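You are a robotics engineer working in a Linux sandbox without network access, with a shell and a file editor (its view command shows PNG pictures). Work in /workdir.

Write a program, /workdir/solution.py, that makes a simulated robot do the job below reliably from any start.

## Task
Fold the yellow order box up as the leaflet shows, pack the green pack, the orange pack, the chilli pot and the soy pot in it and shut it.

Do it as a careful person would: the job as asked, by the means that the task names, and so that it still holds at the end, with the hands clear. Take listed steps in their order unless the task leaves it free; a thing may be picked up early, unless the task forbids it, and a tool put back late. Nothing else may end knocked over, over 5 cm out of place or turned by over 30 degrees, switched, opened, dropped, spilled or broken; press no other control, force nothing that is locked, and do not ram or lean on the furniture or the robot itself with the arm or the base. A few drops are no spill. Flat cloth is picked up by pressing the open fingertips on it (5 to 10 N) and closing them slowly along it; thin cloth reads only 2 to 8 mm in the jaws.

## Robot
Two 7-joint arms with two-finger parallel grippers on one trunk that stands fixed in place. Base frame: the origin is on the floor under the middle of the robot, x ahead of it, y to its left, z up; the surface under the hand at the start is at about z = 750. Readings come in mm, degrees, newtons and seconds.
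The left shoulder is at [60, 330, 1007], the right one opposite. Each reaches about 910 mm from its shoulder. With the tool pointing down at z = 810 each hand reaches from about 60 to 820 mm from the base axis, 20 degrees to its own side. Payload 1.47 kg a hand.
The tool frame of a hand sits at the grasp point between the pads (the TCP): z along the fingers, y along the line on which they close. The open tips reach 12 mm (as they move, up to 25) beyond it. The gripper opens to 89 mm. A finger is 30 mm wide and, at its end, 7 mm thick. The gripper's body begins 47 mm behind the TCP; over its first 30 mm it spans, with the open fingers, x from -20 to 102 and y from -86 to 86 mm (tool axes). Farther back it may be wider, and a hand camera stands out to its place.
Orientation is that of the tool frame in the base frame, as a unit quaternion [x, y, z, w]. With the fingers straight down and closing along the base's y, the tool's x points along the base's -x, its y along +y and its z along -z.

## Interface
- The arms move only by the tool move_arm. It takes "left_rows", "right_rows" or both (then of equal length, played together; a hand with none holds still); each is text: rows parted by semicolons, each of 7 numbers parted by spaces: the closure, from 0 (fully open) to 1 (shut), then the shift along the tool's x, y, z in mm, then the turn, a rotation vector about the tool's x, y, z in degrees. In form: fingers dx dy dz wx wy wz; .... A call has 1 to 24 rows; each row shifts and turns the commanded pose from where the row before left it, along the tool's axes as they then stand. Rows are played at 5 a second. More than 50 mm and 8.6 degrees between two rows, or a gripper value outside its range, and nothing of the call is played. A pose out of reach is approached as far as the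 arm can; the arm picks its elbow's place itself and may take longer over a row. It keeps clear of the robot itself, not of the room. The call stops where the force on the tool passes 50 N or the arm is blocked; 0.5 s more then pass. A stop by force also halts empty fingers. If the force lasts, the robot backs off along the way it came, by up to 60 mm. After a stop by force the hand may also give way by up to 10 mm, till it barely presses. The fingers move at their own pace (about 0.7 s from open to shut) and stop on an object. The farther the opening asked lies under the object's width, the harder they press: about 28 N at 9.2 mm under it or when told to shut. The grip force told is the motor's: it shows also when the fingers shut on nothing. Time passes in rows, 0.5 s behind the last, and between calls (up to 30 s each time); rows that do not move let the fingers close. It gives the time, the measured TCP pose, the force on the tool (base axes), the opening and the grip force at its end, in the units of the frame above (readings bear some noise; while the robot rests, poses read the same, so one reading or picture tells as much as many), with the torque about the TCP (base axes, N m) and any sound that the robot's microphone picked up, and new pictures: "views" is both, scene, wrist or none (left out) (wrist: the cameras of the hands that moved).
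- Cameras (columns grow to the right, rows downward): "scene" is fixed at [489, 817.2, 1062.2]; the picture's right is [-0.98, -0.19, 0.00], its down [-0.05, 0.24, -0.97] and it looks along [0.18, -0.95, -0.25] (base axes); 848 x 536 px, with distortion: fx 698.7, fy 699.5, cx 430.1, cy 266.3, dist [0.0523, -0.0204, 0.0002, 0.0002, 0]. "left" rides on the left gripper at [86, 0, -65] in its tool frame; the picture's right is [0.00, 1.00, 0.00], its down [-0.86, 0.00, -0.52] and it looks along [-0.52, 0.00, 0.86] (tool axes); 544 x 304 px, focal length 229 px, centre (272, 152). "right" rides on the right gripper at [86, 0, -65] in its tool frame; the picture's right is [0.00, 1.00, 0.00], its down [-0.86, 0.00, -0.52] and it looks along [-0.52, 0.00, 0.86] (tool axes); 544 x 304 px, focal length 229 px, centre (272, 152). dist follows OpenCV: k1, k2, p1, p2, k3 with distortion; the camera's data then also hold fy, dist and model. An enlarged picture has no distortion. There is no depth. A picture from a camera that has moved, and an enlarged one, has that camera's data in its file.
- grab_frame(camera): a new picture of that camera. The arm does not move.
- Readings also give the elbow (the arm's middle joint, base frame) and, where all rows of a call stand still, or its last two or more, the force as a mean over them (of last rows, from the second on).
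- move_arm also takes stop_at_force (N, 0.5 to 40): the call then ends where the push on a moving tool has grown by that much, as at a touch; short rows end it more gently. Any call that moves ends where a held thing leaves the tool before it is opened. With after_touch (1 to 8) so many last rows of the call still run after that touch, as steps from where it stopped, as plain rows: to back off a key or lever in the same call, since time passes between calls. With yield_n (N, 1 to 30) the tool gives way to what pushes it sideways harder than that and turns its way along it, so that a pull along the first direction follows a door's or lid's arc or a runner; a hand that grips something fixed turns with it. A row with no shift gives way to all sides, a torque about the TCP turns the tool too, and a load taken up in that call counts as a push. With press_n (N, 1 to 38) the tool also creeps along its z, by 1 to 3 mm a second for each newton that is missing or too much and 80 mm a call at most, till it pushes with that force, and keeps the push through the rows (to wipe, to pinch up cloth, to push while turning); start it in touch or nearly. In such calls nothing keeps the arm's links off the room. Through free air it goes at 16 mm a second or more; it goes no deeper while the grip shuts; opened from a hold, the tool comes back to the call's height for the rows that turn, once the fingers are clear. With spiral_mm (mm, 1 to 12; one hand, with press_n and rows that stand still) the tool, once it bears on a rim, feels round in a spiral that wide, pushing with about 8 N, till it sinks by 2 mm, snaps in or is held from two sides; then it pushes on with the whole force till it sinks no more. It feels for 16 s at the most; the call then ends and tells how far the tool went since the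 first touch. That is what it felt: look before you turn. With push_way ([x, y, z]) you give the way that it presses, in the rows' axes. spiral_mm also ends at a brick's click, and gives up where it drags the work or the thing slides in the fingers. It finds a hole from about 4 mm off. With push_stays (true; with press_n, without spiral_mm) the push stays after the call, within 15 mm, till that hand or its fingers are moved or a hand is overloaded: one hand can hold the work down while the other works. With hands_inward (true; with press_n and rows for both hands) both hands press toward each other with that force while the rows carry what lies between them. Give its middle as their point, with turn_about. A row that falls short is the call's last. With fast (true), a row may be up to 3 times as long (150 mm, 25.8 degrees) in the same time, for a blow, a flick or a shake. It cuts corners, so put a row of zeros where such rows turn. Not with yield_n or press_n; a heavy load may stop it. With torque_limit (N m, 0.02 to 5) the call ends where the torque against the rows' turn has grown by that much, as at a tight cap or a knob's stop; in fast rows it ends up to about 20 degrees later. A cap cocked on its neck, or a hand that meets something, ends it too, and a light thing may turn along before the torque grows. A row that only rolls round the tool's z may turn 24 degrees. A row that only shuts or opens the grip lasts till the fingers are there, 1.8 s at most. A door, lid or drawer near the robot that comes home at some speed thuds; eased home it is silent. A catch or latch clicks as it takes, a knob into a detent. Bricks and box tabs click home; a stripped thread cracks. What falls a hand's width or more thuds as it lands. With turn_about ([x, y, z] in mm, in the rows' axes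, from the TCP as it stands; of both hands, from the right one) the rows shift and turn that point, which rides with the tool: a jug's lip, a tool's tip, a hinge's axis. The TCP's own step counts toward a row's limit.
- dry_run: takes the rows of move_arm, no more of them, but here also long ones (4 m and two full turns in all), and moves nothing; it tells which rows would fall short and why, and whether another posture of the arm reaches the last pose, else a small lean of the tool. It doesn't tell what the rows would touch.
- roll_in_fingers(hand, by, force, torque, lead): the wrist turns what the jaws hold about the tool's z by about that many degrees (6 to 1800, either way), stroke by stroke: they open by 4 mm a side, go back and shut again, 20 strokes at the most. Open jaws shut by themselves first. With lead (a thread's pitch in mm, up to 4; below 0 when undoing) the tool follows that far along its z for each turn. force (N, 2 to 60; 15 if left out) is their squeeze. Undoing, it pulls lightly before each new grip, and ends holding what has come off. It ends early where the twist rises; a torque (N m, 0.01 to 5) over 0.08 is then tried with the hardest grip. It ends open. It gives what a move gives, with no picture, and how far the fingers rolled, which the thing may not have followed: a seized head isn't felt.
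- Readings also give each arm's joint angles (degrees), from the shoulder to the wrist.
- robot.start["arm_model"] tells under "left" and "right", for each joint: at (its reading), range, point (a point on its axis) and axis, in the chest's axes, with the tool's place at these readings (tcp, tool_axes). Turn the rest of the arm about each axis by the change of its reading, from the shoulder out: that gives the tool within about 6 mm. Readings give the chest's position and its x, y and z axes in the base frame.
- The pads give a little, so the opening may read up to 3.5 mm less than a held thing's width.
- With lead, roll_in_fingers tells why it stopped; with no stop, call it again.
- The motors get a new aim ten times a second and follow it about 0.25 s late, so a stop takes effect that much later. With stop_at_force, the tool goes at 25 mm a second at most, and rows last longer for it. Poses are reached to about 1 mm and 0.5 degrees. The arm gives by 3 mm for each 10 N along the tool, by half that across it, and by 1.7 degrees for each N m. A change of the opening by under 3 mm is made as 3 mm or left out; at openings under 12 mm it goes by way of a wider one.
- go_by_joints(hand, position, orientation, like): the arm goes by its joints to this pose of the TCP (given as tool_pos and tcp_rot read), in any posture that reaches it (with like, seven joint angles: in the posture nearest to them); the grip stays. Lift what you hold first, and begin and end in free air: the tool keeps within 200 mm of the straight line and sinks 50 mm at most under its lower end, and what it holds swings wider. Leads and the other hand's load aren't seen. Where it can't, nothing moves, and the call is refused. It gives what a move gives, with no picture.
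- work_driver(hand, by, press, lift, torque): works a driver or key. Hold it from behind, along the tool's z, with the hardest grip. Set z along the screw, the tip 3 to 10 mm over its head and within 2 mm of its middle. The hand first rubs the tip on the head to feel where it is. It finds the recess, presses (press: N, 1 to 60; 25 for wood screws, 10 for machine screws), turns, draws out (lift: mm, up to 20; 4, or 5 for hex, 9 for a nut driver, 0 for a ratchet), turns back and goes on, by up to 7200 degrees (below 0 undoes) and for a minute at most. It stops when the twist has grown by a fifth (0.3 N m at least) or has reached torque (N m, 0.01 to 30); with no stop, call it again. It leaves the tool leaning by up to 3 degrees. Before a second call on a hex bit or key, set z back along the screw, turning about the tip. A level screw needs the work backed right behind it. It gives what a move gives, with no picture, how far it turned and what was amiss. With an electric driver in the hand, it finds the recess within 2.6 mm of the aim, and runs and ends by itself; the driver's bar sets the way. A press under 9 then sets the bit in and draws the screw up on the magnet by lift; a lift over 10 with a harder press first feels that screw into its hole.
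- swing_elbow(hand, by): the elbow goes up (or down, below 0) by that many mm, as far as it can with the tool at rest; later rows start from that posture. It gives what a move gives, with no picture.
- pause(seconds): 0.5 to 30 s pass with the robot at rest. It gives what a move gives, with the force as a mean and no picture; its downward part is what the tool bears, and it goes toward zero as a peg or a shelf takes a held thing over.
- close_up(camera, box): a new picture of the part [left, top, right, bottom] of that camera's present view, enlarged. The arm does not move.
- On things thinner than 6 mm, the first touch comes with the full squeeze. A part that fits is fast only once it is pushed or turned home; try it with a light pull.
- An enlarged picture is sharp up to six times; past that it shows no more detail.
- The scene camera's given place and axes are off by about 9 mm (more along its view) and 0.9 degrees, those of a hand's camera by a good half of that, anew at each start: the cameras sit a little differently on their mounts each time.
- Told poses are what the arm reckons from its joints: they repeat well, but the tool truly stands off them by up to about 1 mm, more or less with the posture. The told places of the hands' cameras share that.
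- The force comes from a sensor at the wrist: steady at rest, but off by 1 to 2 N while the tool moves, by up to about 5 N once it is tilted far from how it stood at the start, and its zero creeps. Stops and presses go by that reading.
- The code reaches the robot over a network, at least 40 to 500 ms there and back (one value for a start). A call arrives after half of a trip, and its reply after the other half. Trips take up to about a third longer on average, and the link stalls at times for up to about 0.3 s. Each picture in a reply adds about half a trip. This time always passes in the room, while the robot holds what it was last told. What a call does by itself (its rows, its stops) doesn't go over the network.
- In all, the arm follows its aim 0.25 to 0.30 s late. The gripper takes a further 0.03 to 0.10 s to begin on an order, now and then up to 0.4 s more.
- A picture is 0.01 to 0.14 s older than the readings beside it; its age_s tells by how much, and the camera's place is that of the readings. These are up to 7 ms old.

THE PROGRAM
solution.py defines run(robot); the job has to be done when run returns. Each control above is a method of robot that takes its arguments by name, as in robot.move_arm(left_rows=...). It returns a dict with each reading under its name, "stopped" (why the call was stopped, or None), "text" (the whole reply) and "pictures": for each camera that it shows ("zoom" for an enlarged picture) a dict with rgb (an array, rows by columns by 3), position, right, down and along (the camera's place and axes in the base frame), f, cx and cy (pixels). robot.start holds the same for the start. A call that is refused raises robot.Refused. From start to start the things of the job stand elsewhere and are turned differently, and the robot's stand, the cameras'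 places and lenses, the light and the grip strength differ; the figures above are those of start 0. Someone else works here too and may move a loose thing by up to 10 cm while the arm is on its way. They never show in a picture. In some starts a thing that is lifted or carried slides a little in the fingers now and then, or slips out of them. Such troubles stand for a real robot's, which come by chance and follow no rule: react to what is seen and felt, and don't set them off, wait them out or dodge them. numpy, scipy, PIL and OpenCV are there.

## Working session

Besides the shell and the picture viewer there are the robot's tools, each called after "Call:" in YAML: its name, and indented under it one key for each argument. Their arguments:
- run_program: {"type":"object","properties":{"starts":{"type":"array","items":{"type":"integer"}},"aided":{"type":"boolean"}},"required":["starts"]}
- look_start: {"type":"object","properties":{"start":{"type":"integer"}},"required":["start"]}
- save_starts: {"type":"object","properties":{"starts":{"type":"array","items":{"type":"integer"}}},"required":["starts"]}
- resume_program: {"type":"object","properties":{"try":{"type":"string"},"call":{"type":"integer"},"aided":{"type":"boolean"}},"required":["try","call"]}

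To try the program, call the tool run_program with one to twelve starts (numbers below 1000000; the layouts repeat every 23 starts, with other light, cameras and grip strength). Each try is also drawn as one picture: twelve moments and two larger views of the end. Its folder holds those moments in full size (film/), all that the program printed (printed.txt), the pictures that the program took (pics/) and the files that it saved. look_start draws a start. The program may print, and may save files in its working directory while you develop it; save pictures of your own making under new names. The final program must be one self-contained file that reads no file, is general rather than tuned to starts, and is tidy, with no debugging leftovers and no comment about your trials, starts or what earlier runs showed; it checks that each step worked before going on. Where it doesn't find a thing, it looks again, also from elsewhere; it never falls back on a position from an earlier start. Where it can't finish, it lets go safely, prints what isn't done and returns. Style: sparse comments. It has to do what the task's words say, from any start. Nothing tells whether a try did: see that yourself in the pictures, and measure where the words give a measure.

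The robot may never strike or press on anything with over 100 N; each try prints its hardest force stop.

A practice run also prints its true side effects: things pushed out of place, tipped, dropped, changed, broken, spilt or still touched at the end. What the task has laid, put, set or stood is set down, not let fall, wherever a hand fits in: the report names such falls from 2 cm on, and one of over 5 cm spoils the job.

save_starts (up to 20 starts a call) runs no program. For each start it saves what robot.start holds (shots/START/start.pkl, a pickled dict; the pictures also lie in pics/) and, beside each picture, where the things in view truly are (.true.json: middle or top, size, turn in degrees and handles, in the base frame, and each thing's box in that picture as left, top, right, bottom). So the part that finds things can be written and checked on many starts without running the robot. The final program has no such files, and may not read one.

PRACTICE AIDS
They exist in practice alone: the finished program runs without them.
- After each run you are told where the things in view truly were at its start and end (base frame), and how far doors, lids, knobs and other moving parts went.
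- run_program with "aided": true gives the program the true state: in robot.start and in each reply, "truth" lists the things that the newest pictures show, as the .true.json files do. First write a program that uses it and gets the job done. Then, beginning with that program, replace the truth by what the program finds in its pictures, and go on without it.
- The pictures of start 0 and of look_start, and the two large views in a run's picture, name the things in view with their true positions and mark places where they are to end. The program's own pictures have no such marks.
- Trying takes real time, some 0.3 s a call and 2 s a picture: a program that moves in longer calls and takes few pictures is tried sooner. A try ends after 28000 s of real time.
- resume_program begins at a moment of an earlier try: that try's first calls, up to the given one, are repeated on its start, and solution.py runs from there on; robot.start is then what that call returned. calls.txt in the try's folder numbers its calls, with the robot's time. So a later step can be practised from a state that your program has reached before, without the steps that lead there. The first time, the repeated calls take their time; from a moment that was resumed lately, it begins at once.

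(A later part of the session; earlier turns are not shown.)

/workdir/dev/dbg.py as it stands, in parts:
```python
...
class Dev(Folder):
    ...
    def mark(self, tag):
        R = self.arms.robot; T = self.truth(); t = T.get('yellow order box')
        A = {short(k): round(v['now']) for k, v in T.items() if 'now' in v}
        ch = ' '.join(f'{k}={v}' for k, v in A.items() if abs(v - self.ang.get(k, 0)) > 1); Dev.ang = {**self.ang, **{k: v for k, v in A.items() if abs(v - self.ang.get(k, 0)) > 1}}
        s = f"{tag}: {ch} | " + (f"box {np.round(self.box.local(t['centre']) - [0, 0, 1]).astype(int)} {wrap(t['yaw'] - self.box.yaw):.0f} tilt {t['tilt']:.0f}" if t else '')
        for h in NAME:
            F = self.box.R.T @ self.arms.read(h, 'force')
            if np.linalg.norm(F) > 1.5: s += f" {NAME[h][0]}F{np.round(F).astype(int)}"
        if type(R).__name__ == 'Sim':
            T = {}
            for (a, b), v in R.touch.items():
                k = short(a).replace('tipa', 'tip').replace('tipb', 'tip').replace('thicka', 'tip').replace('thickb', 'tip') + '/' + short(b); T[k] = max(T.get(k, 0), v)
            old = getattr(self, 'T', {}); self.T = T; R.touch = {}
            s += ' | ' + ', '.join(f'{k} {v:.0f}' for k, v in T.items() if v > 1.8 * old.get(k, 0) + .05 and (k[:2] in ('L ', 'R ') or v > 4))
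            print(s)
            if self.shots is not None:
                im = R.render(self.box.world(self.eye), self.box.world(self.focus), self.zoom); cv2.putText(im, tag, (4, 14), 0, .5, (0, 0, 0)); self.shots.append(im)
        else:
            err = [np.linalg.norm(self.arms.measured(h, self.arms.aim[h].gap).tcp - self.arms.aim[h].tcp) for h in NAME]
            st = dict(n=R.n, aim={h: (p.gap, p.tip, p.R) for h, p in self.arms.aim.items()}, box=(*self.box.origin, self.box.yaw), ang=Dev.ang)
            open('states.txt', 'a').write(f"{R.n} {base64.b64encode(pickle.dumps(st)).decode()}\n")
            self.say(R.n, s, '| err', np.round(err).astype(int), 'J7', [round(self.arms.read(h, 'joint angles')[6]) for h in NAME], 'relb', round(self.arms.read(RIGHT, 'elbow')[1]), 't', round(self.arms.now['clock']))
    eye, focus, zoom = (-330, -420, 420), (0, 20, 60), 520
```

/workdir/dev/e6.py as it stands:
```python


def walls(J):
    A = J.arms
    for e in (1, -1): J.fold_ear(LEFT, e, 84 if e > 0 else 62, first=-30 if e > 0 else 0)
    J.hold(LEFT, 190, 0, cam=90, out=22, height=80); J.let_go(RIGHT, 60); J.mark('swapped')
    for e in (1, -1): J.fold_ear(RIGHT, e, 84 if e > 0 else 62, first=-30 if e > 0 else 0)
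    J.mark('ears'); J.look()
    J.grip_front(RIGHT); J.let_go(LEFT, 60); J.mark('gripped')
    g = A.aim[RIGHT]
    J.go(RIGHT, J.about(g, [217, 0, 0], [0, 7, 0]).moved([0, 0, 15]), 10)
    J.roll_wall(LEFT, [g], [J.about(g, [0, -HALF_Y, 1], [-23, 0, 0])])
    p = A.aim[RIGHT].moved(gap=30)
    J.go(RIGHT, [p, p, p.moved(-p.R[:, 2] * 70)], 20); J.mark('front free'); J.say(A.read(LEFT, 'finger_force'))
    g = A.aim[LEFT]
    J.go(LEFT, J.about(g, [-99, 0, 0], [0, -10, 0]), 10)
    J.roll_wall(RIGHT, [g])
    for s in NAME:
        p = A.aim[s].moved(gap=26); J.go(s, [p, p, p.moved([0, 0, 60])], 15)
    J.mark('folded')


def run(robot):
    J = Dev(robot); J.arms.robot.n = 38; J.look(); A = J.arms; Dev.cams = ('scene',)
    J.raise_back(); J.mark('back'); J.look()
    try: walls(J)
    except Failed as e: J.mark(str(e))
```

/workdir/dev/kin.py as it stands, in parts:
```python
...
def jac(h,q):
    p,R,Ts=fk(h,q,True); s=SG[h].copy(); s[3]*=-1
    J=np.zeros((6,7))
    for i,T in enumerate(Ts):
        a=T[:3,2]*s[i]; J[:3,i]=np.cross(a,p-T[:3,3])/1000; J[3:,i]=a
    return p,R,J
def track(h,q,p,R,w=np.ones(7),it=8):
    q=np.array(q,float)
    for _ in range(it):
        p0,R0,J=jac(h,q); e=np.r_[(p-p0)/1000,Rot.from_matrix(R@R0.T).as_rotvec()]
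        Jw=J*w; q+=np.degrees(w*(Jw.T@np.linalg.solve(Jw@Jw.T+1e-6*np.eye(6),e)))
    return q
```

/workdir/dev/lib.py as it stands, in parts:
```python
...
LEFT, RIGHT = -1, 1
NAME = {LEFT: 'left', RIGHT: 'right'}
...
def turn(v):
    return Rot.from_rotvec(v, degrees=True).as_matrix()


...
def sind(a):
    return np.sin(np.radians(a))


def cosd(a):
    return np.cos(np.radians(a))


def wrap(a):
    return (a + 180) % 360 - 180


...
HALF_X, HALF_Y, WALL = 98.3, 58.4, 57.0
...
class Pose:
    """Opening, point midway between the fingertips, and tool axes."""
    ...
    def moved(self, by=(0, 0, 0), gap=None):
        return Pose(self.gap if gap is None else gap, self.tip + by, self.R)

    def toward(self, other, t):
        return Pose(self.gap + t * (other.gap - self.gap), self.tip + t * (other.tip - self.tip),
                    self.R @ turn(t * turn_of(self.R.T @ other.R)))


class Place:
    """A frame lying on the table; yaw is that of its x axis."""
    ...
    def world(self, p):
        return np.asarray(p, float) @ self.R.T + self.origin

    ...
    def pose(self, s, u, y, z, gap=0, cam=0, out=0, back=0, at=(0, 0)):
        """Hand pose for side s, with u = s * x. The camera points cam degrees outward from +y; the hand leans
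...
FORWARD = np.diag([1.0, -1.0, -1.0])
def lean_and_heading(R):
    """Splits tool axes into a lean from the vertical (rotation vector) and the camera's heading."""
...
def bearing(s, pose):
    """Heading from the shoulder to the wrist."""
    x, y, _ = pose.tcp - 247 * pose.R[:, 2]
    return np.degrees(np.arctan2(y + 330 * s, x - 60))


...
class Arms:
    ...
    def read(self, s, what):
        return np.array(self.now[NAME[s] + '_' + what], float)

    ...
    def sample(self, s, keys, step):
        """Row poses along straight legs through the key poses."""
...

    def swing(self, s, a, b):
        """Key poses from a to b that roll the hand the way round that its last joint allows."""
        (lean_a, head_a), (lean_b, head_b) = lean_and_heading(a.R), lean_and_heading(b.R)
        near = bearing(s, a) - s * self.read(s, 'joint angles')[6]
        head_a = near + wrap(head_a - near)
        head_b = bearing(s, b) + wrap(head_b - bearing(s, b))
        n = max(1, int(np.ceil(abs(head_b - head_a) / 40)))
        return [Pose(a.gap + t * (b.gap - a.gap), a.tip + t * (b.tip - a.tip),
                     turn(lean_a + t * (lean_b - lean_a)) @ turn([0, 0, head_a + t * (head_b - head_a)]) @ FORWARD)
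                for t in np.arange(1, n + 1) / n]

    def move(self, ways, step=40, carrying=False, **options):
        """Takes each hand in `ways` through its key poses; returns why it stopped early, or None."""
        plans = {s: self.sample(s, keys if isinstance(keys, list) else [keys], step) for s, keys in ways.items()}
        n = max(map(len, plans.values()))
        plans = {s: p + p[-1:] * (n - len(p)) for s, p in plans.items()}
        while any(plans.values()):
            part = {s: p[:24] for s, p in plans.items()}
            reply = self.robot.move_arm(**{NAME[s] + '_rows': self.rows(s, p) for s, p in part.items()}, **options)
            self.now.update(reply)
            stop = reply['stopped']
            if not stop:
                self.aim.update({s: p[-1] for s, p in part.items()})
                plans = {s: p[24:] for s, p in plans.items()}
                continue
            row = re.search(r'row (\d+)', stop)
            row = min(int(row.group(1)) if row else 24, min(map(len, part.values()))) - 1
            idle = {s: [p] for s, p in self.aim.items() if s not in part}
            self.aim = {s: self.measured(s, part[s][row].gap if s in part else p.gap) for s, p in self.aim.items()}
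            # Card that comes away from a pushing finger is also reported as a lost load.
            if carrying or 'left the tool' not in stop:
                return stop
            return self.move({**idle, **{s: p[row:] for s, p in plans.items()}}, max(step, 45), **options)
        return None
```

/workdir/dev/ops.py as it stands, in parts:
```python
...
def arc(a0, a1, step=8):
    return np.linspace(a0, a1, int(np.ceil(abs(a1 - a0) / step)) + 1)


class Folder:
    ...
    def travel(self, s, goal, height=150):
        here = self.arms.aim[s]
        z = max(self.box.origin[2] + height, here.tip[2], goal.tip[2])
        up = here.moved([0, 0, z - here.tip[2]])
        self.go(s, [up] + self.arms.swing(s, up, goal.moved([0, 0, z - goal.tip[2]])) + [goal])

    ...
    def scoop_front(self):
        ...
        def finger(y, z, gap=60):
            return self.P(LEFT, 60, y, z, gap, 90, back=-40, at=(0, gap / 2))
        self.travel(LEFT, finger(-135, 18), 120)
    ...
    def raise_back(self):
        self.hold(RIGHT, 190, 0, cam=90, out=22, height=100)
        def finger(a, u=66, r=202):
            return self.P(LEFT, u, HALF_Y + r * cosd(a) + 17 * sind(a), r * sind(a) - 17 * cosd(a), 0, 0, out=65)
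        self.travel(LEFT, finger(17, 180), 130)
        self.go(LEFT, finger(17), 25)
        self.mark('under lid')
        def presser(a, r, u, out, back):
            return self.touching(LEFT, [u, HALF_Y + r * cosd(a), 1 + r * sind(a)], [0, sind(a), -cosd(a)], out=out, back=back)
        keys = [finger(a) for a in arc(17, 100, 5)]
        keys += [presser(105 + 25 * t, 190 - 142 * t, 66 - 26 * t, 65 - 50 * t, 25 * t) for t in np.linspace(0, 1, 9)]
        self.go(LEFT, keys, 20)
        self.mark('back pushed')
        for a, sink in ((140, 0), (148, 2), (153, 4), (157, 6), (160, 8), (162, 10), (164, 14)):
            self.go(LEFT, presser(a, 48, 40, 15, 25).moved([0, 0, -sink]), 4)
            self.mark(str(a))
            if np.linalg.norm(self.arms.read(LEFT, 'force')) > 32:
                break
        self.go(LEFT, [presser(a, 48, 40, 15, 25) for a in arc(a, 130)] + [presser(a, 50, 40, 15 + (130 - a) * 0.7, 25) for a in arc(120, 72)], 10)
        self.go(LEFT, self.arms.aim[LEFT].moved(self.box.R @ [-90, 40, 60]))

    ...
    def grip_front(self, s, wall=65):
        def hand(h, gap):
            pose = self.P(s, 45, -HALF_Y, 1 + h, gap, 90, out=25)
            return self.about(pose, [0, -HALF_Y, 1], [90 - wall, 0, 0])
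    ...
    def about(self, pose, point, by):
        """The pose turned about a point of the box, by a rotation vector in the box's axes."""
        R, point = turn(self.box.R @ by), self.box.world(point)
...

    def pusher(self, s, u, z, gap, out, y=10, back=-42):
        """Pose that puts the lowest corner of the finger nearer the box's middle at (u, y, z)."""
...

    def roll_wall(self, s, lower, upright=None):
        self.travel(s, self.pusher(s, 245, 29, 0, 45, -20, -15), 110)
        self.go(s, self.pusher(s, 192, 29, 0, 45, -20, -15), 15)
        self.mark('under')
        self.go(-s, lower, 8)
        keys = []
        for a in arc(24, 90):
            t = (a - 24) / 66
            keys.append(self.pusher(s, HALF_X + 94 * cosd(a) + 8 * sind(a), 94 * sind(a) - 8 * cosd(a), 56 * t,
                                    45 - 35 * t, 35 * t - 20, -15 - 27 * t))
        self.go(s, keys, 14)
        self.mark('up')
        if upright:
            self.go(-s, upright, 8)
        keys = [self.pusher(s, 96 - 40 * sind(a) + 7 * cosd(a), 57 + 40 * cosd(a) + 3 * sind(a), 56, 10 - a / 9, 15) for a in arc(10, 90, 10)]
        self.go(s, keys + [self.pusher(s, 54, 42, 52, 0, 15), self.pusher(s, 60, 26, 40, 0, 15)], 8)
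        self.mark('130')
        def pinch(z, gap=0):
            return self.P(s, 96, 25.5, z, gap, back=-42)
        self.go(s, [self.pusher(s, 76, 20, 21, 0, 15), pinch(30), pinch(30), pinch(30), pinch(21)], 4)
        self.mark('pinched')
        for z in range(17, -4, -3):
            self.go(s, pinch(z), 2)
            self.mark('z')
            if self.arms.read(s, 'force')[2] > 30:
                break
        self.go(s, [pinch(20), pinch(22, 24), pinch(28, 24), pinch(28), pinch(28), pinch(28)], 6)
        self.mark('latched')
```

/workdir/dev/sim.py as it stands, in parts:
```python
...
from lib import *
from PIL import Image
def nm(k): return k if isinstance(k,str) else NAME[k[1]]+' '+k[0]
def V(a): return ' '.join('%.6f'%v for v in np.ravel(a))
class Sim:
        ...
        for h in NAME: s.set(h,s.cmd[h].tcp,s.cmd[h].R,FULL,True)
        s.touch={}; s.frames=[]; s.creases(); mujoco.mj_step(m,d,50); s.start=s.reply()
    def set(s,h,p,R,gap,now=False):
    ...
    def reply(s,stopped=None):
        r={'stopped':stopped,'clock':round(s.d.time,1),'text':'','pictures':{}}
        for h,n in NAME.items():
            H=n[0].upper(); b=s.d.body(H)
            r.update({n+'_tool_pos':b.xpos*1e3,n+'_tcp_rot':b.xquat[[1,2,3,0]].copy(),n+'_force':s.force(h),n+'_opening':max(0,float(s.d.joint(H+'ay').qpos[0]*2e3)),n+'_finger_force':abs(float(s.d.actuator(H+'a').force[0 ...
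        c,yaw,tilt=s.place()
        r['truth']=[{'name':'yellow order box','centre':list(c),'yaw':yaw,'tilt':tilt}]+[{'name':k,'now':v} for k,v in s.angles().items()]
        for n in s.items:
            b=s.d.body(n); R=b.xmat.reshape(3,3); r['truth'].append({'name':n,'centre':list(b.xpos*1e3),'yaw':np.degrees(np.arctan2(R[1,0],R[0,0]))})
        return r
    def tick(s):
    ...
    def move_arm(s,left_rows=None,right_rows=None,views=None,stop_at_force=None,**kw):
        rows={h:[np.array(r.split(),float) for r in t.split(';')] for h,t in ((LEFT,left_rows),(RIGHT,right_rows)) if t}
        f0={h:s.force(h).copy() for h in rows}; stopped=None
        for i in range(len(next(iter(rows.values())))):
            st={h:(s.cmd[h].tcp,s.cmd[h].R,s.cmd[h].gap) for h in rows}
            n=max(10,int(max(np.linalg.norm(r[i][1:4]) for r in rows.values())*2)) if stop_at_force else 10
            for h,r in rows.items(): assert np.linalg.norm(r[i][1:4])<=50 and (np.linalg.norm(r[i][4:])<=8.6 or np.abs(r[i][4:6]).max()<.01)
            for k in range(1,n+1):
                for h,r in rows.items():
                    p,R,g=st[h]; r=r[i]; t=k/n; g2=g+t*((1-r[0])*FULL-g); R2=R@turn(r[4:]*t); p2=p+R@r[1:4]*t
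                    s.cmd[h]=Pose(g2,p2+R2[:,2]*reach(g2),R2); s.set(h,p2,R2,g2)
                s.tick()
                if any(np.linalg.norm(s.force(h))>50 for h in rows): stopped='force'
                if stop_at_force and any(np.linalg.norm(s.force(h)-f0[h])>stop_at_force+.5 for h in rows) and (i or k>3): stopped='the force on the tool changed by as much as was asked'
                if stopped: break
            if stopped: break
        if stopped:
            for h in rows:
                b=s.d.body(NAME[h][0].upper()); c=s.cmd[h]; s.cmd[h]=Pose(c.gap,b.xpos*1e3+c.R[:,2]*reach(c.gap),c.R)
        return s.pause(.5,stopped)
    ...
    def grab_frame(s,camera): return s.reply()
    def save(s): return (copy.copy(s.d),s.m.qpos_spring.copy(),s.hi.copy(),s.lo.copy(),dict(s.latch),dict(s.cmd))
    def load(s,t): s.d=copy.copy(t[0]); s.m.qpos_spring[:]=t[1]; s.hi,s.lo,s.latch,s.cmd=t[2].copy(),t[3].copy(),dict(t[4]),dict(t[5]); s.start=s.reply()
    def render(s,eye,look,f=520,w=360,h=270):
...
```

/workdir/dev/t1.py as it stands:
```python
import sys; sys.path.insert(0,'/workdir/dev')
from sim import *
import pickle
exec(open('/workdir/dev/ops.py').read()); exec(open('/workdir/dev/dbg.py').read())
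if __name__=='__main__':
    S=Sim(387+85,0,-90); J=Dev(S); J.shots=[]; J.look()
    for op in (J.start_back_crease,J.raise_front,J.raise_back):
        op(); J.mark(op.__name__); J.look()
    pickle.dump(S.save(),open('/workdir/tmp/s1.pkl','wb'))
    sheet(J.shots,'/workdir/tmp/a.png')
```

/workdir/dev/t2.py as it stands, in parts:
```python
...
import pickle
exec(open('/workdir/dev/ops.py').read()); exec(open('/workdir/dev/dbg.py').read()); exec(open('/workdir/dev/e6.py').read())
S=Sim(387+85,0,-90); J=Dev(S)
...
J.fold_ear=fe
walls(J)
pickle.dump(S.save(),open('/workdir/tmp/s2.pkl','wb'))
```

```bash
cd /workdir && ./lg | tail -n +10 | sed 's/relb.*//' | cut -c1-200
```

```text
61 162: back=156 Lbe=-35 Rbe=-35 | box [ 0 -2  0] 0 tilt 0 lF[-2 -2 17] rF[ 0 -4 15] | err [10  5] J7 [3, 51] 
63 164: back=158 Lbe=-45 Rbe=-45 | box [ 0 -2  0] 0 tilt 0 lF[-3 -1 21] rF[ 0 -3 15] | err [13  5] J7 [2, 51] 
66 back: Rbe=-21 Lbe=-21 | box [-1 -5  0] 1 tilt 0 rF[ 1 -4 15] | err [2 5] J7 [-15, 51] 
70 ear pushed: Lbe=149 back=80 | box [0 0 0] 0 tilt 0 rF[ 0 -4 15] | err [2 5] J7 [-11, 51] 
74 ear pushed: Lfe=154 front=59 Lbe=76 | box [0 0 0] 0 tilt 0 rF[ 0 -3 15] | err [2 5] J7 [22, 51] 
STOP 78 stopped in row 4 (right hand): the held thing left the tool; the commanded pose is now the measured one
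80 swapped: Lfe=78 | box [0 0 0] -1 tilt 0 lF[-1 -3 12] | err [5 1] J7 [60, 59] 
83 ear pushed: Rbe=150 | box [0 0 0] -1 tilt 0 lF[ 0 -3 12] | err [5 0] J7 [60, -5] 
87 ear pushed: Rfe=157 front=55 Rbe=76 | box [-5  8  0] 1 tilt 0 lF[-5  0 10] | err [7 1] J7 [60, 21] 
89 ears: Rfe=80 | box [-4  8  0] 1 tilt 0 lF[-5  0 11] | err [7 1] J7 [60, 28] 
STOP 93 stopped in row 3 (left hand): the held thing left the tool; the commanded pose is now the measured one
95 gripped: front=65 | box [-1  0  0] 0 tilt 0 rF[-1  0  3] | err [0 1] J7 [69, 98] 
99 under: Ltop=2 front=52 Louter=3 Router=4 | box [ 0 -1 28] 0 tilt 14 | err [1 1] J7 [-72, 106] 
102 up: Linner=6 front=65 Ltop=6 Louter=86 Lbe=88 Lfe=88 Router=1 | box [0 0 0] 0 tilt 0 rF[ 0 -1  2] | err [1 1] J7 [-145, 96] 
105 130: Ltop=27 Louter=89 Lbe=90 Lfe=90 front=88 back=76 | box [-1  1  0] 0 tilt 0 lF[2 0 7] rF[ 3 -1  6] | err [3 1] J7 [-106, 100] 
107 pinched: Ltop=51 back=78 | box [-2  1  0] 0 tilt 0 lF[-2 -4 21] rF[-1  0  3] | err [9 1] J7 [-100, 100] 
109 z: Ltop=54 | box [-1  1  0] 0 tilt 0 lF[-1 -4 22] rF[-1  0  4] | err [10  1] J7 [-95, 100] 
111 z: Ltop=57 back=80 | box [-1  1  0] 0 tilt 0 lF[-1 -4 22] rF[-2  1  1] | err [10  1] J7 [-95, 100] 
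113 z: Ltop=55 | box [-1  1  0] 0 tilt 0 lF[ 0 -3 23] rF[-3  2 -1] | err [10  1] J7 [-95, 100] 
115 z: Ltop=58 | box [-1  1  0] 0 tilt 0 lF[-1 -3 27] rF[-2  1  2] | err [13  1] J7 [-95, 100] 
117 z: Ltop=61 back=82 | box [-1  1  0] 0 tilt 0 lF[-1 -4 33] rF[-1  1  2] | err [15  1] J7 [-94, 100] 
119 latched: Ltop=54 | box [0 1 0] 0 tilt 0 rF[ 1 -1  5] | err [2 1] J7 [-94, 100] 
121 front free:  | box [0 0 0] 0 tilt 0 | err [1 1] J7 [-94, 79] 
16.9
125 under: Router=3 | box [-2  1 17] 0 tilt 10 | err [1 1] J7 [-94, -72] 
128 up: Rtop=28 Rfe=75 | box [0 1 0] 0 tilt 0 | err [ 1 21] J7 [-92, -152] 
130 130:  | box [0 1 0] 0 tilt 0 | err [ 1 96] J7 [-92, -153] 
132 pinched:  | box [0 1 0] 0 tilt 0 | err [ 1 90] J7 [-92, -151] 
134 z:  | box [0 1 0] 0 tilt 0 | err [ 1 90] J7 [-92, -153] 
136 z:  | box [0 1 0] 0 tilt 0 | err [ 1 90] J7 [-92, -154] 
138 z:  | box [0 1 0] 0 tilt 0 | err [ 1 90] J7 [-92, -155] 
140 z:  | box [0 1 0] 0 tilt 0 | err [ 1 89] J7 [-92, -153] 
142 z:  | box [0 1 0] 0 tilt 0 | err [ 1 89] J7 [-92, -154] 
144 z:  | box [0 1 0] 0 tilt 0 | err [ 1 89] J7 [-92, -155] 
146 z:  | box [0 1 0] 0 tilt 0 | err [ 1 91] J7 [-92, -155] 
148 latched:  | box [0 1 0] 0 tilt 0 | err [ 1 96] J7 [-92, -137] 
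151 folded: Ltop=42 front=81 | box [-18   0  29] -1 tilt 13 | err [  1 109] J7 [-93, -56] 
```

```bash
cd /workdir
cat dev/kin.py | head -60; python3 -c "
import pickle
s=pickle.load(open('shots/36/start.pkl','rb'))
m=s['arm_model']['left']
print([j['range'] for j in (m['joints'] if isinstance(m,dict) and 'joints' in m else m)] if not isinstance(m,dict) or 'joints' in m else m)
"
```

```text
import numpy as np
from scipy.spatial.transform import Rotation as Rot
# xArm7-like chain, modified DH
AL=np.radians([0,-90,90,90,90,90,-90]); A=[0,0,0,52.5,77.5,0,76]; D=[267,0,293,0,342.5,0,97]
LO=np.array([-175,-116,-175,-3,-175,-95,-175.]); HI=np.array([175,118,175,181,175,178,175.])
SG={'right':np.ones(7),'left':np.array([-1,1,-1,1,-1,1,-1.])}
TOOL=150.
def fk(h,q,all=False):
    q=np.radians(q)*SG[h]; q[3]=np.pi-q[3]
    T=np.eye(4); T[:3,3]=[60,330 if h=='left' else -330,740]; Ts=[]
    for i in range(7):
        ca,sa,c,s=np.cos(AL[i]),np.sin(AL[i]),np.cos(q[i]),np.sin(q[i])
        T=T@np.array([[c,-s,0,A[i]],[s*ca,c*ca,-sa,-sa*D[i]],[s*sa,c*sa,ca,ca*D[i]],[0,0,0,1]]); Ts.append(T)
    p=T[:3,3]+T[:3,2]*TOOL
    return (p,T[:3,:3],Ts) if all else (p,T[:3,:3])
def jac(h,q):
    p,R,Ts=fk(h,q,True); s=SG[h].copy(); s[3]*=-1
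    J=np.zeros((6,7))
    for i,T in enumerate(Ts):
        a=T[:3,2]*s[i]; J[:3,i]=np.cross(a,p-T[:3,3])/1000; J[3:,i]=a
    return p,R,J
def track(h,q,p,R,w=np.ones(7),it=8):
    q=np.array(q,float)
    for _ in range(it):
        p0,R0,J=jac(h,q); e=np.r_[(p-p0)/1000,Rot.from_matrix(R@R0.T).as_rotvec()]
        Jw=J*w; q+=np.degrees(w*(Jw.T@np.linalg.solve(Jw@Jw.T+1e-6*np.eye(6),e)))
    return q
{'at': [39.85, -13.03, -13.54, 118.87, -3.18, 73.82, -152.38], 'range': [[-175.0, 175.0], [-116.0, 118.0], [-175.0, 175.0], [-3.0, 181.0], [-175.0, 175.0], [-95.0, 178.0], [-175.0, 175.0]], 'point': [[60.0, 330.0, 0.0], [60.0, 330.0, 0.0], [9.3, 372.3, 285.5], [55.3, 349.9, 297.0], [368.2, 191.7, 275.9], [368.2, 191.7, 275.9], [435.6, 156.6, 178.9]], 'axis': [[0.0, 0.0, -1.0], [0.6407, 0.7678, 0.0], [0.1731, -0.1444, -0.9743], [0.4478, 0.8926, -0.0528], [-0.8517, 0.4438, 0.2785], [0.4622, 0.8868, 0.0006], [-0.0004, -0.0004, 1.0]], 'slides': [False, False, False, False, False, False, False], 'tcp': [435.6, 156.7, 29.1], 'tool_axes': [[-1.0, -0.0015, -0.0004], [-0.0015, 1.0, 0.0004], [0.0004, 0.0004, -1.0]]}
```

```bash
cd /workdir && cat > dev/e7.py <<'EOF'


import pickle
def run(robot):
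    A = Arms(robot); B = Place(480, 0, 750, -90); D = []
    def go(keys, tag, n=2):
        plans = {s: A.sample(s, keys(s), 35) for s in NAME}
        m = max(map(len, plans.values())); plans = {s: p + p[-1:] * (m - len(p)) for s, p in plans.items()}
        for i in range(0, m, n):
            A.move({s: p[i:i + n] for s, p in plans.items()}, 45)
            D.append((tag, {s: (A.read(s, 'joint angles'), [(p.tcp, p.R) for p in plans[s][i:i + n]], A.read(s, 'tool_pos')) for s in NAME}))
    D.append(('start', {s: (A.read(s, 'joint angles'), [], A.read(s, 'tool_pos')) for s in NAME}))
    def P(s, u=190, y=0, z=90, cam=0, out=0, back=0): return B.pose(s, u, y, z, 30, cam, out, back)
    go(lambda s: [A.aim[s]] * 6, 'still')
    go(lambda s: [A.aim[s].moved([0, B.world([s * 200, 0, 0])[1] - A.aim[s].tip[1], 0])], 'apart')
    go(lambda s: A.swing(s, A.aim[s], P(s, z=150)), 'swing', 3)
    go(lambda s: [P(s)] * 8, 'still')
    for k in (dict(out=45), dict(out=45), dict(out=45), {}, dict(back=-42), dict(back=-42), dict(back=-42), {}, dict(cam=90), dict(cam=90, out=38, back=-25), dict(cam=90), dict(cam=0), dict(cam=-90), dict(cam=-90, back=-40), dict(cam=-90), dict(cam=-165), dict(cam=-165), dict(cam=-165), dict(cam=-90), {},
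              dict(out=45, back=-15), dict(out=20, back=-35), dict(back=-42), {}, dict(y=-200), dict(y=-200, back=-35), dict(y=-200), dict(y=200), dict(y=200, out=65), dict(y=-50, out=65), {}):
        go(lambda s: [P(s, **k)], str(k))
    pickle.dump(D, open('ik.pkl', 'wb'))
EOF
./mk dev/lib.py dev/e7.py
```

```text
(no output)
```

Call:
run_program:
  starts: [36]
  aided: true

```text
start 36: the program ran to its end; ended at 135 s after 119 calls; force stops 0; side effects: none; picture: runs/017_start36/film.png
truly, at the start (base frame, mm): yellow order box middle [567.0, 32.0, 751.0], turned -98.0 degrees; green pack middle [517.0, 317.0, 764.0], turned -77.0 degrees; yellow order box inside top [571.0, 32.0, 752.0], turned -98.0 degrees; orange pack middle [537.0, -335.0, 764.0], turned -116.0 degrees; chilli pot middle [674.0, 298.0, 764.0], turned -80.0 degrees; soy pot middle [646.0, -359.0, 764.0], turned -61.0 degrees; yellow order box left front ear middle [501.0, 165.0, 751.0], turned to -0.0 degrees (shut 90.0, open 0.0); yellow order box front wall middle [481.0, 45.0, 751.0], turned to 0.0 degrees (shut 90.0, open 0.0); yellow order box left outer wall middle [586.0, 158.0, 751.0], turned to -0.0 degrees (shut 90.0, open 0.0); yellow order box left wall top middle [590.0, 189.0, 751.0], turned to 0.0 degrees (shut 90.0, open 0.0); yellow order box left inner wall middle [595.0, 219.0, 751.0], turned to 0.0 degrees (shut 90.0, open 0.0); yellow order box right inner wall middle [539.0, -154.0, 751.0], turned to 0.0 degrees (shut 90.0, open 0.0); yellow order box right front ear middle [465.0, -75.0, 751.0], turned to -0.0 degrees (shut 90.0, open 0.0); yellow order box right wall top middle [544.0, -124.0, 751.0], turned to 0.0 degrees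 (shut 90.0, open 0.0); yellow order box right outer wall middle [548.0, -93.0, 751.0], turned to -0.0 degrees (shut 90.0, open 0.0); yellow order box left back ear middle [670.0, 140.0, 751.0], turned to 0.0 degrees (shut 90.0, open 0.0)
truly, at the end (base frame, mm): yellow order box middle [567.0, 32.0, 751.0], turned -98.0 degrees; green pack middle [517.0, 317.0, 764.0], turned -77.0 degrees; yellow order box inside top [571.0, 32.0, 752.0], turned -98.0 degrees; orange pack middle [537.0, -335.0, 764.0], turned -116.0 degrees; chilli pot middle [674.0, 298.0, 764.0], turned -80.0 degrees; soy pot middle [646.0, -359.0, 764.0], turned -61.0 degrees; yellow order box left front ear middle [501.0, 165.0, 751.0], turned to -0.0 degrees (shut 90.0, open 0.0); yellow order box right inner wall middle [539.0, -154.0, 751.0], turned to 0.0 degrees (shut 90.0, open 0.0); yellow order box right wall top middle [544.0, -124.0, 751.0], turned to 0.0 degrees (shut 90.0, open 0.0); yellow order box left wall top middle [590.0, 189.0, 751.0], turned to 0.0 degrees (shut 90.0, open 0.0); yellow order box left outer wall middle [586.0, 158.0, 751.0], turned to -0.0 degrees (shut 90.0, open 0.0); yellow order box right front ear middle [465.0, -75.0, 751.0], turned to -0.0 degrees (shut 90.0, open 0.0); yellow order box left inner wall middle [595.0, 219.0, 751.0], turned to 0.0 degrees (shut 90.0, open 0.0); yellow order box right outer wall middle [548.0, -93.0, 751.0], turned to -0.0 degrees (shut 90.0, open 0.0); yellow order box front wall middle [481.0, 45.0, 751.0], turned to 0.0 degrees (shut 90.0, open 0.0); yellow order box right back ear middle [634.0, -101.0, 751.0], turned to 0.0 degrees (shut 90.0, open 0.0)
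truly, parts that move: yellow order box left front ear turns from 90 (shut) to 0 (open) degrees: -0 at the start, -0 to -0 on the way, -0 at the end; yellow order box front wall turns from 90 (shut) to 0 (open) degrees: 0 at the start, 0 to 0 on the way, 0 at the end; yellow order box left outer wall turns from 90 (shut) to 0 (open) degrees: -0 at the start, -0 to -0 on the way, -0 at the end; yellow order box left wall top turns from 90 (shut) to 0 (open) degrees: 0 at the start, 0 to 0 on the way, 0 at the end; yellow order box left inner wall turns from 90 (shut) to 0 (open) degrees: 0 at the start, 0 to 0 on the way, 0 at the end; yellow order box right inner wall turns from 90 (shut) to 0 (open) degrees: 0 at the start, 0 to 0 on the way, 0 at the end; yellow order box right front ear turns from 90 (shut) to 0 (open) degrees: -0 at the start, -0 to -0 on the way, -0 at the end; yellow order box right wall top turns from 90 (shut) to 0 (open) degrees: 0 at the start, 0 to 0 on the way, 0 at the end
```

```bash
cd /workdir && cat > tmp/ik1.py <<'EOF'
import sys,pickle,glob; sys.path.insert(0,'dev')
from kin import *
D=pickle.load(open(sorted(glob.glob('runs/*/ik.pkl'))[-1],'rb'))
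np.set_printoptions(linewidth=200,suppress=True)
h,s='right',1
q=D[0][1][s][0]; last=None; acc=0
for i,(tag,d) in enumerate(D[1:],1):
    q2,poses,pos=d[s]; qq=q.copy()
    for p,R in poses: qq=track(h,qq,p,R)
    _,_,J=jac(h,q2); n=np.linalg.svd(J)[2][-1]; n*=np.sign(n[2])
    acc+=(q2-qq)@n
    if i+1==len(D) or D[i+1][0]!=tag or tag=='still':
        print(tag.replace("'",'').ljust(32),np.round(q2).astype(int),'null dev %.1f'%acc,'err %.0f'%np.linalg.norm(pos-poses[-1][0])); acc=0
    q=q2
EOF
python3 tmp/ik1.py
```

```text
still                            [  82  -30  -48  119  -22   83 -139] null dev 0.0 err 0
still                            [  82  -30  -48  119  -22   83 -139] null dev 0.0 err 0
still                            [  82  -30  -48  119  -22   83 -139] null dev 0.0 err 0
apart                            [  81  -31  -47  120  -22   83 -139] null dev 0.1 err 1
swing                            [ 53  -3 -34 127  -2  55  20] null dev 6.0 err 1
still                            [ 52   4 -34 131   3  46  16] null dev 1.3 err 1
still                            [ 52   4 -34 132   3  45  16] null dev -0.1 err 1
still                            [ 52   4 -34 132   3  45  16] null dev -0.0 err 1
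still                            [ 52   4 -34 132   3  45  16] null dev -0.0 err 1
still                            [ 52   4 -34 132   3  45  16] null dev -0.0 err 1
{out: 45}                        [ 40  11 -43 133  62  63 -46] null dev -5.2 err 0
{}                               [ 56   4 -37 132   3  46  16] null dev 2.8 err 1
{back: -42}                      [  38   -7  -22  151 -112   14  123] null dev -2.7 err 1
{}                               [ 50   4 -32 132   3  45  16] null dev -1.1 err 0
{cam: 90}                        [ 51   4 -33 132   3  46 106] null dev 3.9 err 1
{cam: 90, out: 38, back: -25}    [ 81 -16 -71 151  82  18  20] null dev -13.2 err 1
{cam: 90}                        [ 55   4 -36 132   3  46 106] null dev -0.8 err 1
{cam: 0}                         [ 48   4 -30 132   2  46  17] null dev 3.9 err 1
{cam: -90}                       [ 43   3 -24 132   2  45 -73] null dev 3.6 err 0
{cam: -90, back: -40}            [  26   -7  -11  151 -106   11   28] null dev -5.6 err 1
{cam: -90}                       [ 46   3 -28 132   2  45 -73] null dev -12.9 err 1
{cam: -165}                      [  42    3  -23  132    2   45 -148] null dev 3.0 err 1
{cam: -90}                       [ 42   3 -24 131   2  46 -73] null dev 3.1 err 1
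{}                               [ 42   3 -24 132   2  45  17] null dev 3.4 err 1
{out: 45, back: -15}             [ 35   1 -35 145  75  46 -60] null dev 1.6 err 1
{out: 20, back: -35}             [  42   -5  -18  147  129    3 -104] null dev 1.8 err 1
{back: -42}                      [-56 -37  96 148 120   5 -67] null dev -143.1 err 1
{}                               [-152  -20  173  107  176  -43 -156] null dev -36.7 err 6
{y: -200}                        [-104    6  151  148  158  -31 -115] null dev -59.3 err 38
{y: -200, back: -35}             [-87   3 176 175 101 -38 -14] null dev -23.7 err 38
{y: -200}                        [ -43   10   85  142  160  -38 -123] null dev -34.1 err 38
{y: 200}                         [   4   75   57   30  124  -86 -150] null dev -1386.3 err 64
{y: 200, out: 65}                [ -26  103  112   37  129  -83 -176] null dev -5357.9 err 64
{y: -50, out: 65}                [ -71  105   96  113  130  -61 -149] null dev 16.2 err 14
{}                               [ -29   61   83  101  117  -79 -113] null dev 1.3 err 1
```

```bash
cd /workdir && python3 - <<'EOF'
s=open('dev/sim.py').read()
s=s.replace("from PIL import Image","from PIL import Image\nimport kin")
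s=s.replace("        s.touch={}; s.frames=[]","        s.q={h:kin.track(NAME[h],[45,0,-25,125,0,60,20],s.cmd[h].tcp,s.cmd[h].R,it=30) for h in NAME}; s.qs={h:[] for h in NAME}\n        s.touch={}; s.frames=[]")
s=s.replace("[0]*6+[-h*wrap(lean_and_heading(s.cmd[h].R)[1]-bearing(h,s.cmd[h]))]","s.q[h].copy()")
s=s.replace("                s.tick()\n                if any(np","                    if k%3==1 or k==n: s.q[h]=kin.track(NAME[h],s.q[h],p2,R2,it=3); s.qs[h].append(s.q[h])\n                s.tick()\n                if any(np")
s=s.replace("dict(s.latch),dict(s.cmd))","dict(s.latch),dict(s.cmd),dict(s.q))").replace("dict(t[4]),dict(t[5]);","dict(t[4]),dict(t[5]); s.q=dict(t[6]);")
open('dev/sim.py','w').write(s)
s=open('dev/dbg.py').read()
s=s.replace("            print(s)\n","""            for h, Q in R.qs.items():
                if Q:
                    Q = np.array(Q); r = lambda i: f'{Q[:, i].min():.0f}..{Q[:, i].max():.0f}'
                    if Q[:, 5].min() < 22 or abs(Q[:, 4]).max() > 115 or abs(Q[:, 6]).max() > 135: s += f' [{NAME[h][0]} J5 {r(4)} J6 {r(5)} J7 {r(6)}]'
                R.qs[h] = []
            print(s)
""")
s=s.replace("'J7', [round(self.arms.read(h, 'joint angles')[6]) for h in NAME], 'relb', round(self.arms.read(RIGHT, 'elbow')[1]), 't'","'J', *['%d,%d,%d' % tuple(self.arms.read(h, 'joint angles')[4:]) for h in NAME], 't'")
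open('dev/dbg.py','w').write(s)

s=open('dev/lib.py').read()
a=s.index("    def swing("); b=s.index("    def move(")
s=s[:a]+'''    def swing(self, s, a, b):
        """Key poses from a to b. The hand comes upright on the way, which keeps the wrist clear of its
        stretched posture, and rolls the way round that its last joint allows."""
        (lean_a, head_a), (lean_b, head_b) = lean_and_heading(a.R), lean_and_heading(b.R)
        q = self.read(s, 'joint angles')
        near = bearing(s, a) - s * (q[6] + q[4] * cosd(q[5] / 2))
        head_a = near + wrap(head_a - near)
        head_b = bearing(s, b) + wrap(head_b - bearing(s, b))
        direct = np.linalg.norm(lean_b - lean_a) < 25 and abs(head_b - head_a) < 45
        keys = []
        for t in np.arange(1, 10) / 9:
            lean = lean_a + t * (lean_b - lean_a) if direct else max(0, 1 - 3 * t) * lean_a + max(0, 3 * t - 2) * lean_b
            head = head_a + (head_b - head_a) * np.clip(1.8 * t - 0.4, 0, 1)
            keys.append(Pose(a.gap + t * (b.gap - a.gap), a.tip + t * (b.tip - a.tip), turn(lean) @ turn([0, 0, head]) @ FORWARD))
        return keys

'''+s[b:]
open('dev/lib.py','w').write(s)

s=open('dev/ops.py').read()
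s=s.replace("gap, 90, back=-40, at=(0, gap / 2))","gap, -90, back=-40, at=(0, -gap / 2))")
s=s.replace("gap, 90, out=25)","gap, 90, out=38)")
a=s.index("    def roll_wall(")
s=s[:a]+'''    def roll_wall(self, s, lower, upright=None):
        self.travel(s, self.pusher(s, 245, 32, 0, 45, -30, 0), 110)
        self.go(s, self.pusher(s, 192, 32, 0, 45, -30, 0), 15)
        self.mark('under')
        self.go(-s, lower, 8)
        keys = []
        for a in arc(24, 90):
            t = (a - 24) / 66
            keys.append(self.pusher(s, HALF_X + 94 * cosd(a) + 8 * sind(a), 94 * sind(a) - 8 * cosd(a), 56 * t, 45 - 45 * t, -30, 0))
        self.go(s, keys + [self.pusher(s, HALF_X + 8, 94, 56, 0, -20, -24)], 14)
        self.mark('up')
        if upright:
            self.go(-s, upright, 8)
        keys = [self.pusher(s, 96 - 40 * sind(a) + 7 * cosd(a), 57 + 40 * cosd(a) + 3 * sind(a), 56, 0, -20, -24) for a in arc(10, 90, 10)]
        self.go(s, keys, 6)
        self.mark('90')
        self.go(s, [self.pusher(s, u, z, gap, 0, -20, -24) for u, z, gap in ((54, 42, 52), (60, 26, 40), (76, 20, 21))], 5)
        self.mark('150')
        def pinch(z, gap=0, y=-7.2, back=-24):
            return self.P(s, 96, y, z, gap, back=back)
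        self.go(s, [pinch(25.7, 12), pinch(25.7), pinch(25.7), pinch(25.7)], 4)
        self.mark('pinched')
        if 'click' not in str(self.arms.now.get('heard')):
            self.go(s, [pinch(28, 14), pinch(30, 14, 25, -42), pinch(30, 0, 25, -42), pinch(30, 0, 25, -42), pinch(21, 0, 25, -42)], 5)
            for z in range(17, -4, -3):
                self.go(s, pinch(z, 0, 25, -42), 2)
                self.mark('z')
                if self.arms.read(s, 'force')[2] > 30:
                    break
            self.go(s, [pinch(20, 0, 25, -42), pinch(24, 24, 25, -42), pinch(28, 24)], 6)
        self.go(s, [pinch(28, 24), pinch(28, 24), pinch(28), pinch(28), pinch(28)], 10)
        self.mark('latched')
'''
open('dev/ops.py','w').write(s)
EOF
sed -i 's/^walls(J)/try: walls(J)\nexcept Failed as e: print(e)/' dev/t2.py
python3 dev/t1.py 2>&1 | grep -o '^[a-z _]*:\|\[[lr] J5.*' | tr '\n' ' '; echo; python3 dev/t2.py 2>&1 | grep -v '^z:' | sed 's/| box[^|]*|/|/' | cut -c1-200
```

```text
lifted: let go: start_back_crease: front pushed: raise_front: under lid: back pushed: raise_back: 
ear pushed: front=65 back=75 Lbe=155 Rbe=-22 Router=-2 | R tip/Rinner 9, L tip/Lbe 5, Lbe/Louter 5
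ear pushed: front=60 back=84 Lfe=149 Lbe=83 Rbe=-10 Router=0 | L tip/Lfe 2
swapped: front=65 Lfe=79 Rbe=-2 | L tip/Linner 8
ear pushed: back=75 Rbe=153 | R tip/Rbe 2
ear pushed: front=59 back=84 Rfe=151 Rbe=81 | R tip/Rfe 2
ears: front=65 Rfe=80 | 
gripped:  | R tip/front 41 [r J5 55..131 J6 16..50 J7 -11..35]
under: front=55 back=81 Louter=-21 Ltop=23 Linner=30 |  [r J5 123..131 J6 24..31 J7 -10..-3]
up: front=65 back=84 Louter=56 Ltop=34 Linner=33 |  [l J5 -42..72 J6 21..61 J7 -57..64] [r J5 123..131 J6 24..31 J7 -11..-3]
90: front=88 Lfe=85 Louter=39 Ltop=72 |  [l J5 -43..-40 J6 17..22 J7 64..73] [r J5 80..129 J6 23..32 J7 -9..45]
the left hand was stopped: force
```

```bash
cd /workdir && python3 - <<'EOF'
s=open('dev/ops.py').read()
a=s.index("        self.travel(s, self.pusher(s, 245, 32"); b=s.index("        self.mark('up')")
s=s[:a]+'''        def lifter(a):
            t = (a - 30) / 60
            return self.pusher(s, HALF_X + 92 * cosd(a) + 12 * sind(a), 92 * sind(a) - 12 * cosd(a), 56 * t, 45 - 45 * t, -30, 0)
        self.travel(s, self.pusher(s, 240, 26, 0, 45, -30, 0), 110)
        self.go(s, self.pusher(s, 192, 26, 0, 45, -30, 0), 15)
        self.mark('under')
        self.arms.move({s: [self.arms.aim[s].toward(lifter(30), t) for t in np.linspace(0.2, 1, 5)], -s: lower}, 8)
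        self.mark('lowered')
        self.go(s, [lifter(a) for a in arc(30, 90)] + [self.pusher(s, HALF_X + 10, 94, 56, 0, -20, -24)], 14)
'''+s[b:]
open('dev/ops.py','w').write(s)
s=open('dev/e6.py').read()
s=s.replace("[0, 7, 0]).moved([0, 0, 15])","[0, 9, 0]).moved([0, 0, 18])").replace("[0, -10, 0]), 10)","[0, -13, 0]), 10)")
open('dev/e6.py','w').write(s)
EOF
python3 dev/t2.py 2>&1 | grep -v '^z:' | sed 's/| box[^|]*|/|/' | cut -c1-200 | tail -n +8
```

```text
under: front=49 back=79 |  [r J5 121..130 J6 24..33 J7 -10..-1]
lowered: front=65 back=84 Louter=21 Ltop=9 Linner=8 | L tip/Linner 1 [r J5 121..131 J6 24..33 J7 -11..-2]
up: Lfe=86 Lbe=88 Louter=82 |  [l J5 -42..71 J6 21..60 J7 -56..64]
90: front=88 Lfe=90 Louter=89 Ltop=69 Linner=22 | L tip/Linner 3 [l J5 -43..-40 J6 17..22 J7 64..73] [r J5 80..129 J6 23..32 J7 -9..45]
150: back=86 Lbe=90 Ltop=99 Linner=59 | L tip/Louter 4 [l J5 -50..-43 J6 11..17 J7 73..80]
pinched: Ltop=84 Linner=91 | L tip/Louter 38, L tip/Linner 32, Lfe/Linner 8, Lbe/Linner 5, floor/Linner 78 [l J5 -51..-50 J6 10..10 J7 80..80]
latched: Linner=97 |  [l J5 -115..-50 J6 8..15 J7 79..148]
front free: front=84 | 
under:  | Lfe/Ltop 5, Lfe/Linner 15, Lbe/Linner 17, R tip/Rfe 6 [l J5 -53..-50 J6 -10..9 J7 80..80]
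lowered: Router=21 Rtop=9 Rinner=8 | R tip/Rinner 1 [l J5 -53..-50 J6 -9..10 J7 80..80]
up: back=84 Rfe=88 Rbe=88 Router=82 |  [r J5 -34..65 J6 18..55 J7 -54..56]
90: Linner=94 Rfe=90 Rbe=90 Router=90 Rtop=66 Rinner=23 | R tip/Rinner 3 [r J5 -46..-34 J6 17..20 J7 56..73]
150: Rtop=87 Rinner=72 | Rfe/Rtop 10, R tip/Router 3 [r J5 -60..-46 J6 13..17 J7 73..86]
pinched: Rtop=84 Rinner=91 | Rfe/Rinner 5, R tip/Router 30, R tip/Rinner 32, Rbe/Rinner 6, floor/Rinner 70 [r J5 -60..-60 J6 13..13 J7 85..86]
latched: Linner=96 Rinner=98 |  [r J5 -116..-59 J6 13..22 J7 84..142]
folded: Linner=98 Rtop=82 | Rfe/Rtop 10 [l J5 -50..-40 J6 10..21 J7 69..80] [r J5 -59..-38 J6 13..20 J7 65..84]
```

```bash
cd /workdir && python3 - <<'EOF'
s=open('dev/e6.py').read()
s=s.replace("J.about(g, [-99, 0, 0], [0, -13, 0]), 10)","g.moved([0, 0, 70]), 15)").replace("first=-30","first=-45").replace("84 if e","86 if e")
open('dev/e6.py','w').write(s)
s=open('dev/ops.py').read()
s=s.replace("((140, 0), (148, 2), (153, 4), (157, 6), (160, 8), (162, 10), (164, 14))","((140, 0), (155, 5), (162, 10), (164, 14), (165, 18), (166, 22), (167, 26))")
s=s.replace("np.linspace(0.2, 1, 5)], -s: lower}, 8)","np.linspace(0.125, 1, 8)], -s: lower}, 10)")
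open('dev/ops.py','w').write(s)
EOF
./mk dev/lib.py dev/ops.py dev/dbg.py dev/e6.py
```

```text
(no output)
```

Call:
resume_program:
  try: "010_start36"
  call: 38
  aided: true

```text
start 36: the program ran to its end; ended at 219 s after 88 calls; force stops 0; side effects: order box left side is still touched; order box left roll is still touched; order box left inner is still touched; picture: runs/018_start36/film.png
truly, at the start (base frame, mm): yellow order box middle [567.0, 32.0, 751.0], turned -98.0 degrees; green pack middle [517.0, 317.0, 764.0], turned -77.0 degrees; yellow order box inside top [571.0, 32.0, 752.0], turned -98.0 degrees; orange pack middle [537.0, -335.0, 764.0], turned -116.0 degrees; chilli pot middle [674.0, 298.0, 764.0], turned -80.0 degrees; soy pot middle [646.0, -359.0, 764.0], turned -61.0 degrees; yellow order box left front ear middle [501.0, 165.0, 751.0], turned to -0.0 degrees (shut 90.0, open 0.0); yellow order box front wall middle [481.0, 45.0, 751.0], turned to 0.0 degrees (shut 90.0, open 0.0); yellow order box left outer wall middle [586.0, 158.0, 751.0], turned to -0.0 degrees (shut 90.0, open 0.0); yellow order box left wall top middle [590.0, 189.0, 751.0], turned to 0.0 degrees (shut 90.0, open 0.0); yellow order box left inner wall middle [595.0, 219.0, 751.0], turned to 0.0 degrees (shut 90.0, open 0.0); yellow order box right inner wall middle [539.0, -154.0, 751.0], turned to 0.0 degrees (shut 90.0, open 0.0); yellow order box right front ear middle [465.0, -75.0, 751.0], turned to -0.0 degrees (shut 90.0, open 0.0); yellow order box right wall top middle [544.0, -124.0, 751.0], turned to 0.0 degrees (shut 90.0, open 0.0); yellow order box right outer wall middle [548.0, -93.0, 751.0], turned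 to -0.0 degrees (shut 90.0, open 0.0); yellow order box left back ear middle [670.0, 140.0, 751.0], turned to 0.0 degrees (shut 90.0, open 0.0)
truly, at the end (base frame, mm): yellow order box middle [447.0, -4.0, 793.0], turned -97.0 degrees; green pack middle [517.0, 317.0, 764.0], turned -77.0 degrees; yellow order box inside top [451.0, -4.0, 793.0], turned -97.0 degrees; orange pack middle [537.0, -335.0, 764.0], turned -116.0 degrees; chilli pot middle [674.0, 298.0, 764.0], turned -80.0 degrees; soy pot middle [646.0, -359.0, 764.0], turned -61.0 degrees; yellow order box left wall top middle [459.0, 90.0, 874.0], turned to 159.4 degrees (shut 90.0, open 0.0); yellow order box left outer wall middle [459.0, 91.0, 848.0], turned to 73.1 degrees (shut 90.0, open 0.0); yellow order box left inner wall middle [458.0, 82.0, 845.0], turned to 6.6 degrees (shut 90.0, open 0.0); yellow order box left front ear middle [386.0, 115.0, 847.0], turned to -14.0 degrees (shut 90.0, open 0.0); yellow order box left back ear middle [529.0, 97.0, 850.0], turned to -8.2 degrees (shut 90.0, open 0.0); yellow order box right inner wall middle [425.0, -185.0, 751.0], turned to 6.5 degrees (shut 90.0, open 0.0); yellow order box left lid wing middle [541.0, 62.0, 932.0], turned to 0.9 degrees (shut 90.0, open 0.0); yellow order box right wall top middle [429.0, -155.0, 751.0], turned to 7.7 degrees (shut 90.0, open 0.0); yellow order box front wall middle [377.0, -2.0, 817.0], turned to 65.3 degrees (shut 90.0, open 0.0); yellow order box back wall middle [511.0, -19.0, 819.0], turned to 76.6 degrees (shut 90.0, open 0.0)
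truly, parts that move: yellow order box left front ear turns from 90 (shut) to 0 (open) degrees: -0 at the start, -30.1 to -0 on the way, -14 at the end; yellow order box front wall turns from 90 (shut) to 0 (open) degrees: 0 at the start, 0 to 88.1 on the way, 65.3 at the end; yellow order box left outer wall turns from 90 (shut) to 0 (open) degrees: -0 at the start, -7.3 to 92.1 on the way, 73.1 at the end; yellow order box left wall top turns from 90 (shut) to 0 (open) degrees: 0 at the start, -2.6 to 161 on the way, 159.4 at the end; yellow order box left inner wall turns from 90 (shut) to 0 (open) degrees: 0 at the start, -2.2 to 12.4 on the way, 6.6 at the end; yellow order box right inner wall turns from 90 (shut) to 0 (open) degrees: 0 at the start, -0.3 to 6.6 on the way, 6.5 at the end; yellow order box right front ear turns from 90 (shut) to 0 (open) degrees: -0 at the start, -0 to -0 on the way, 0 at the end; yellow order box right wall top turns from 90 (shut) to 0 (open) degrees: 0 at the start, -0.3 to 8 on the way, 7.7 at the end
```

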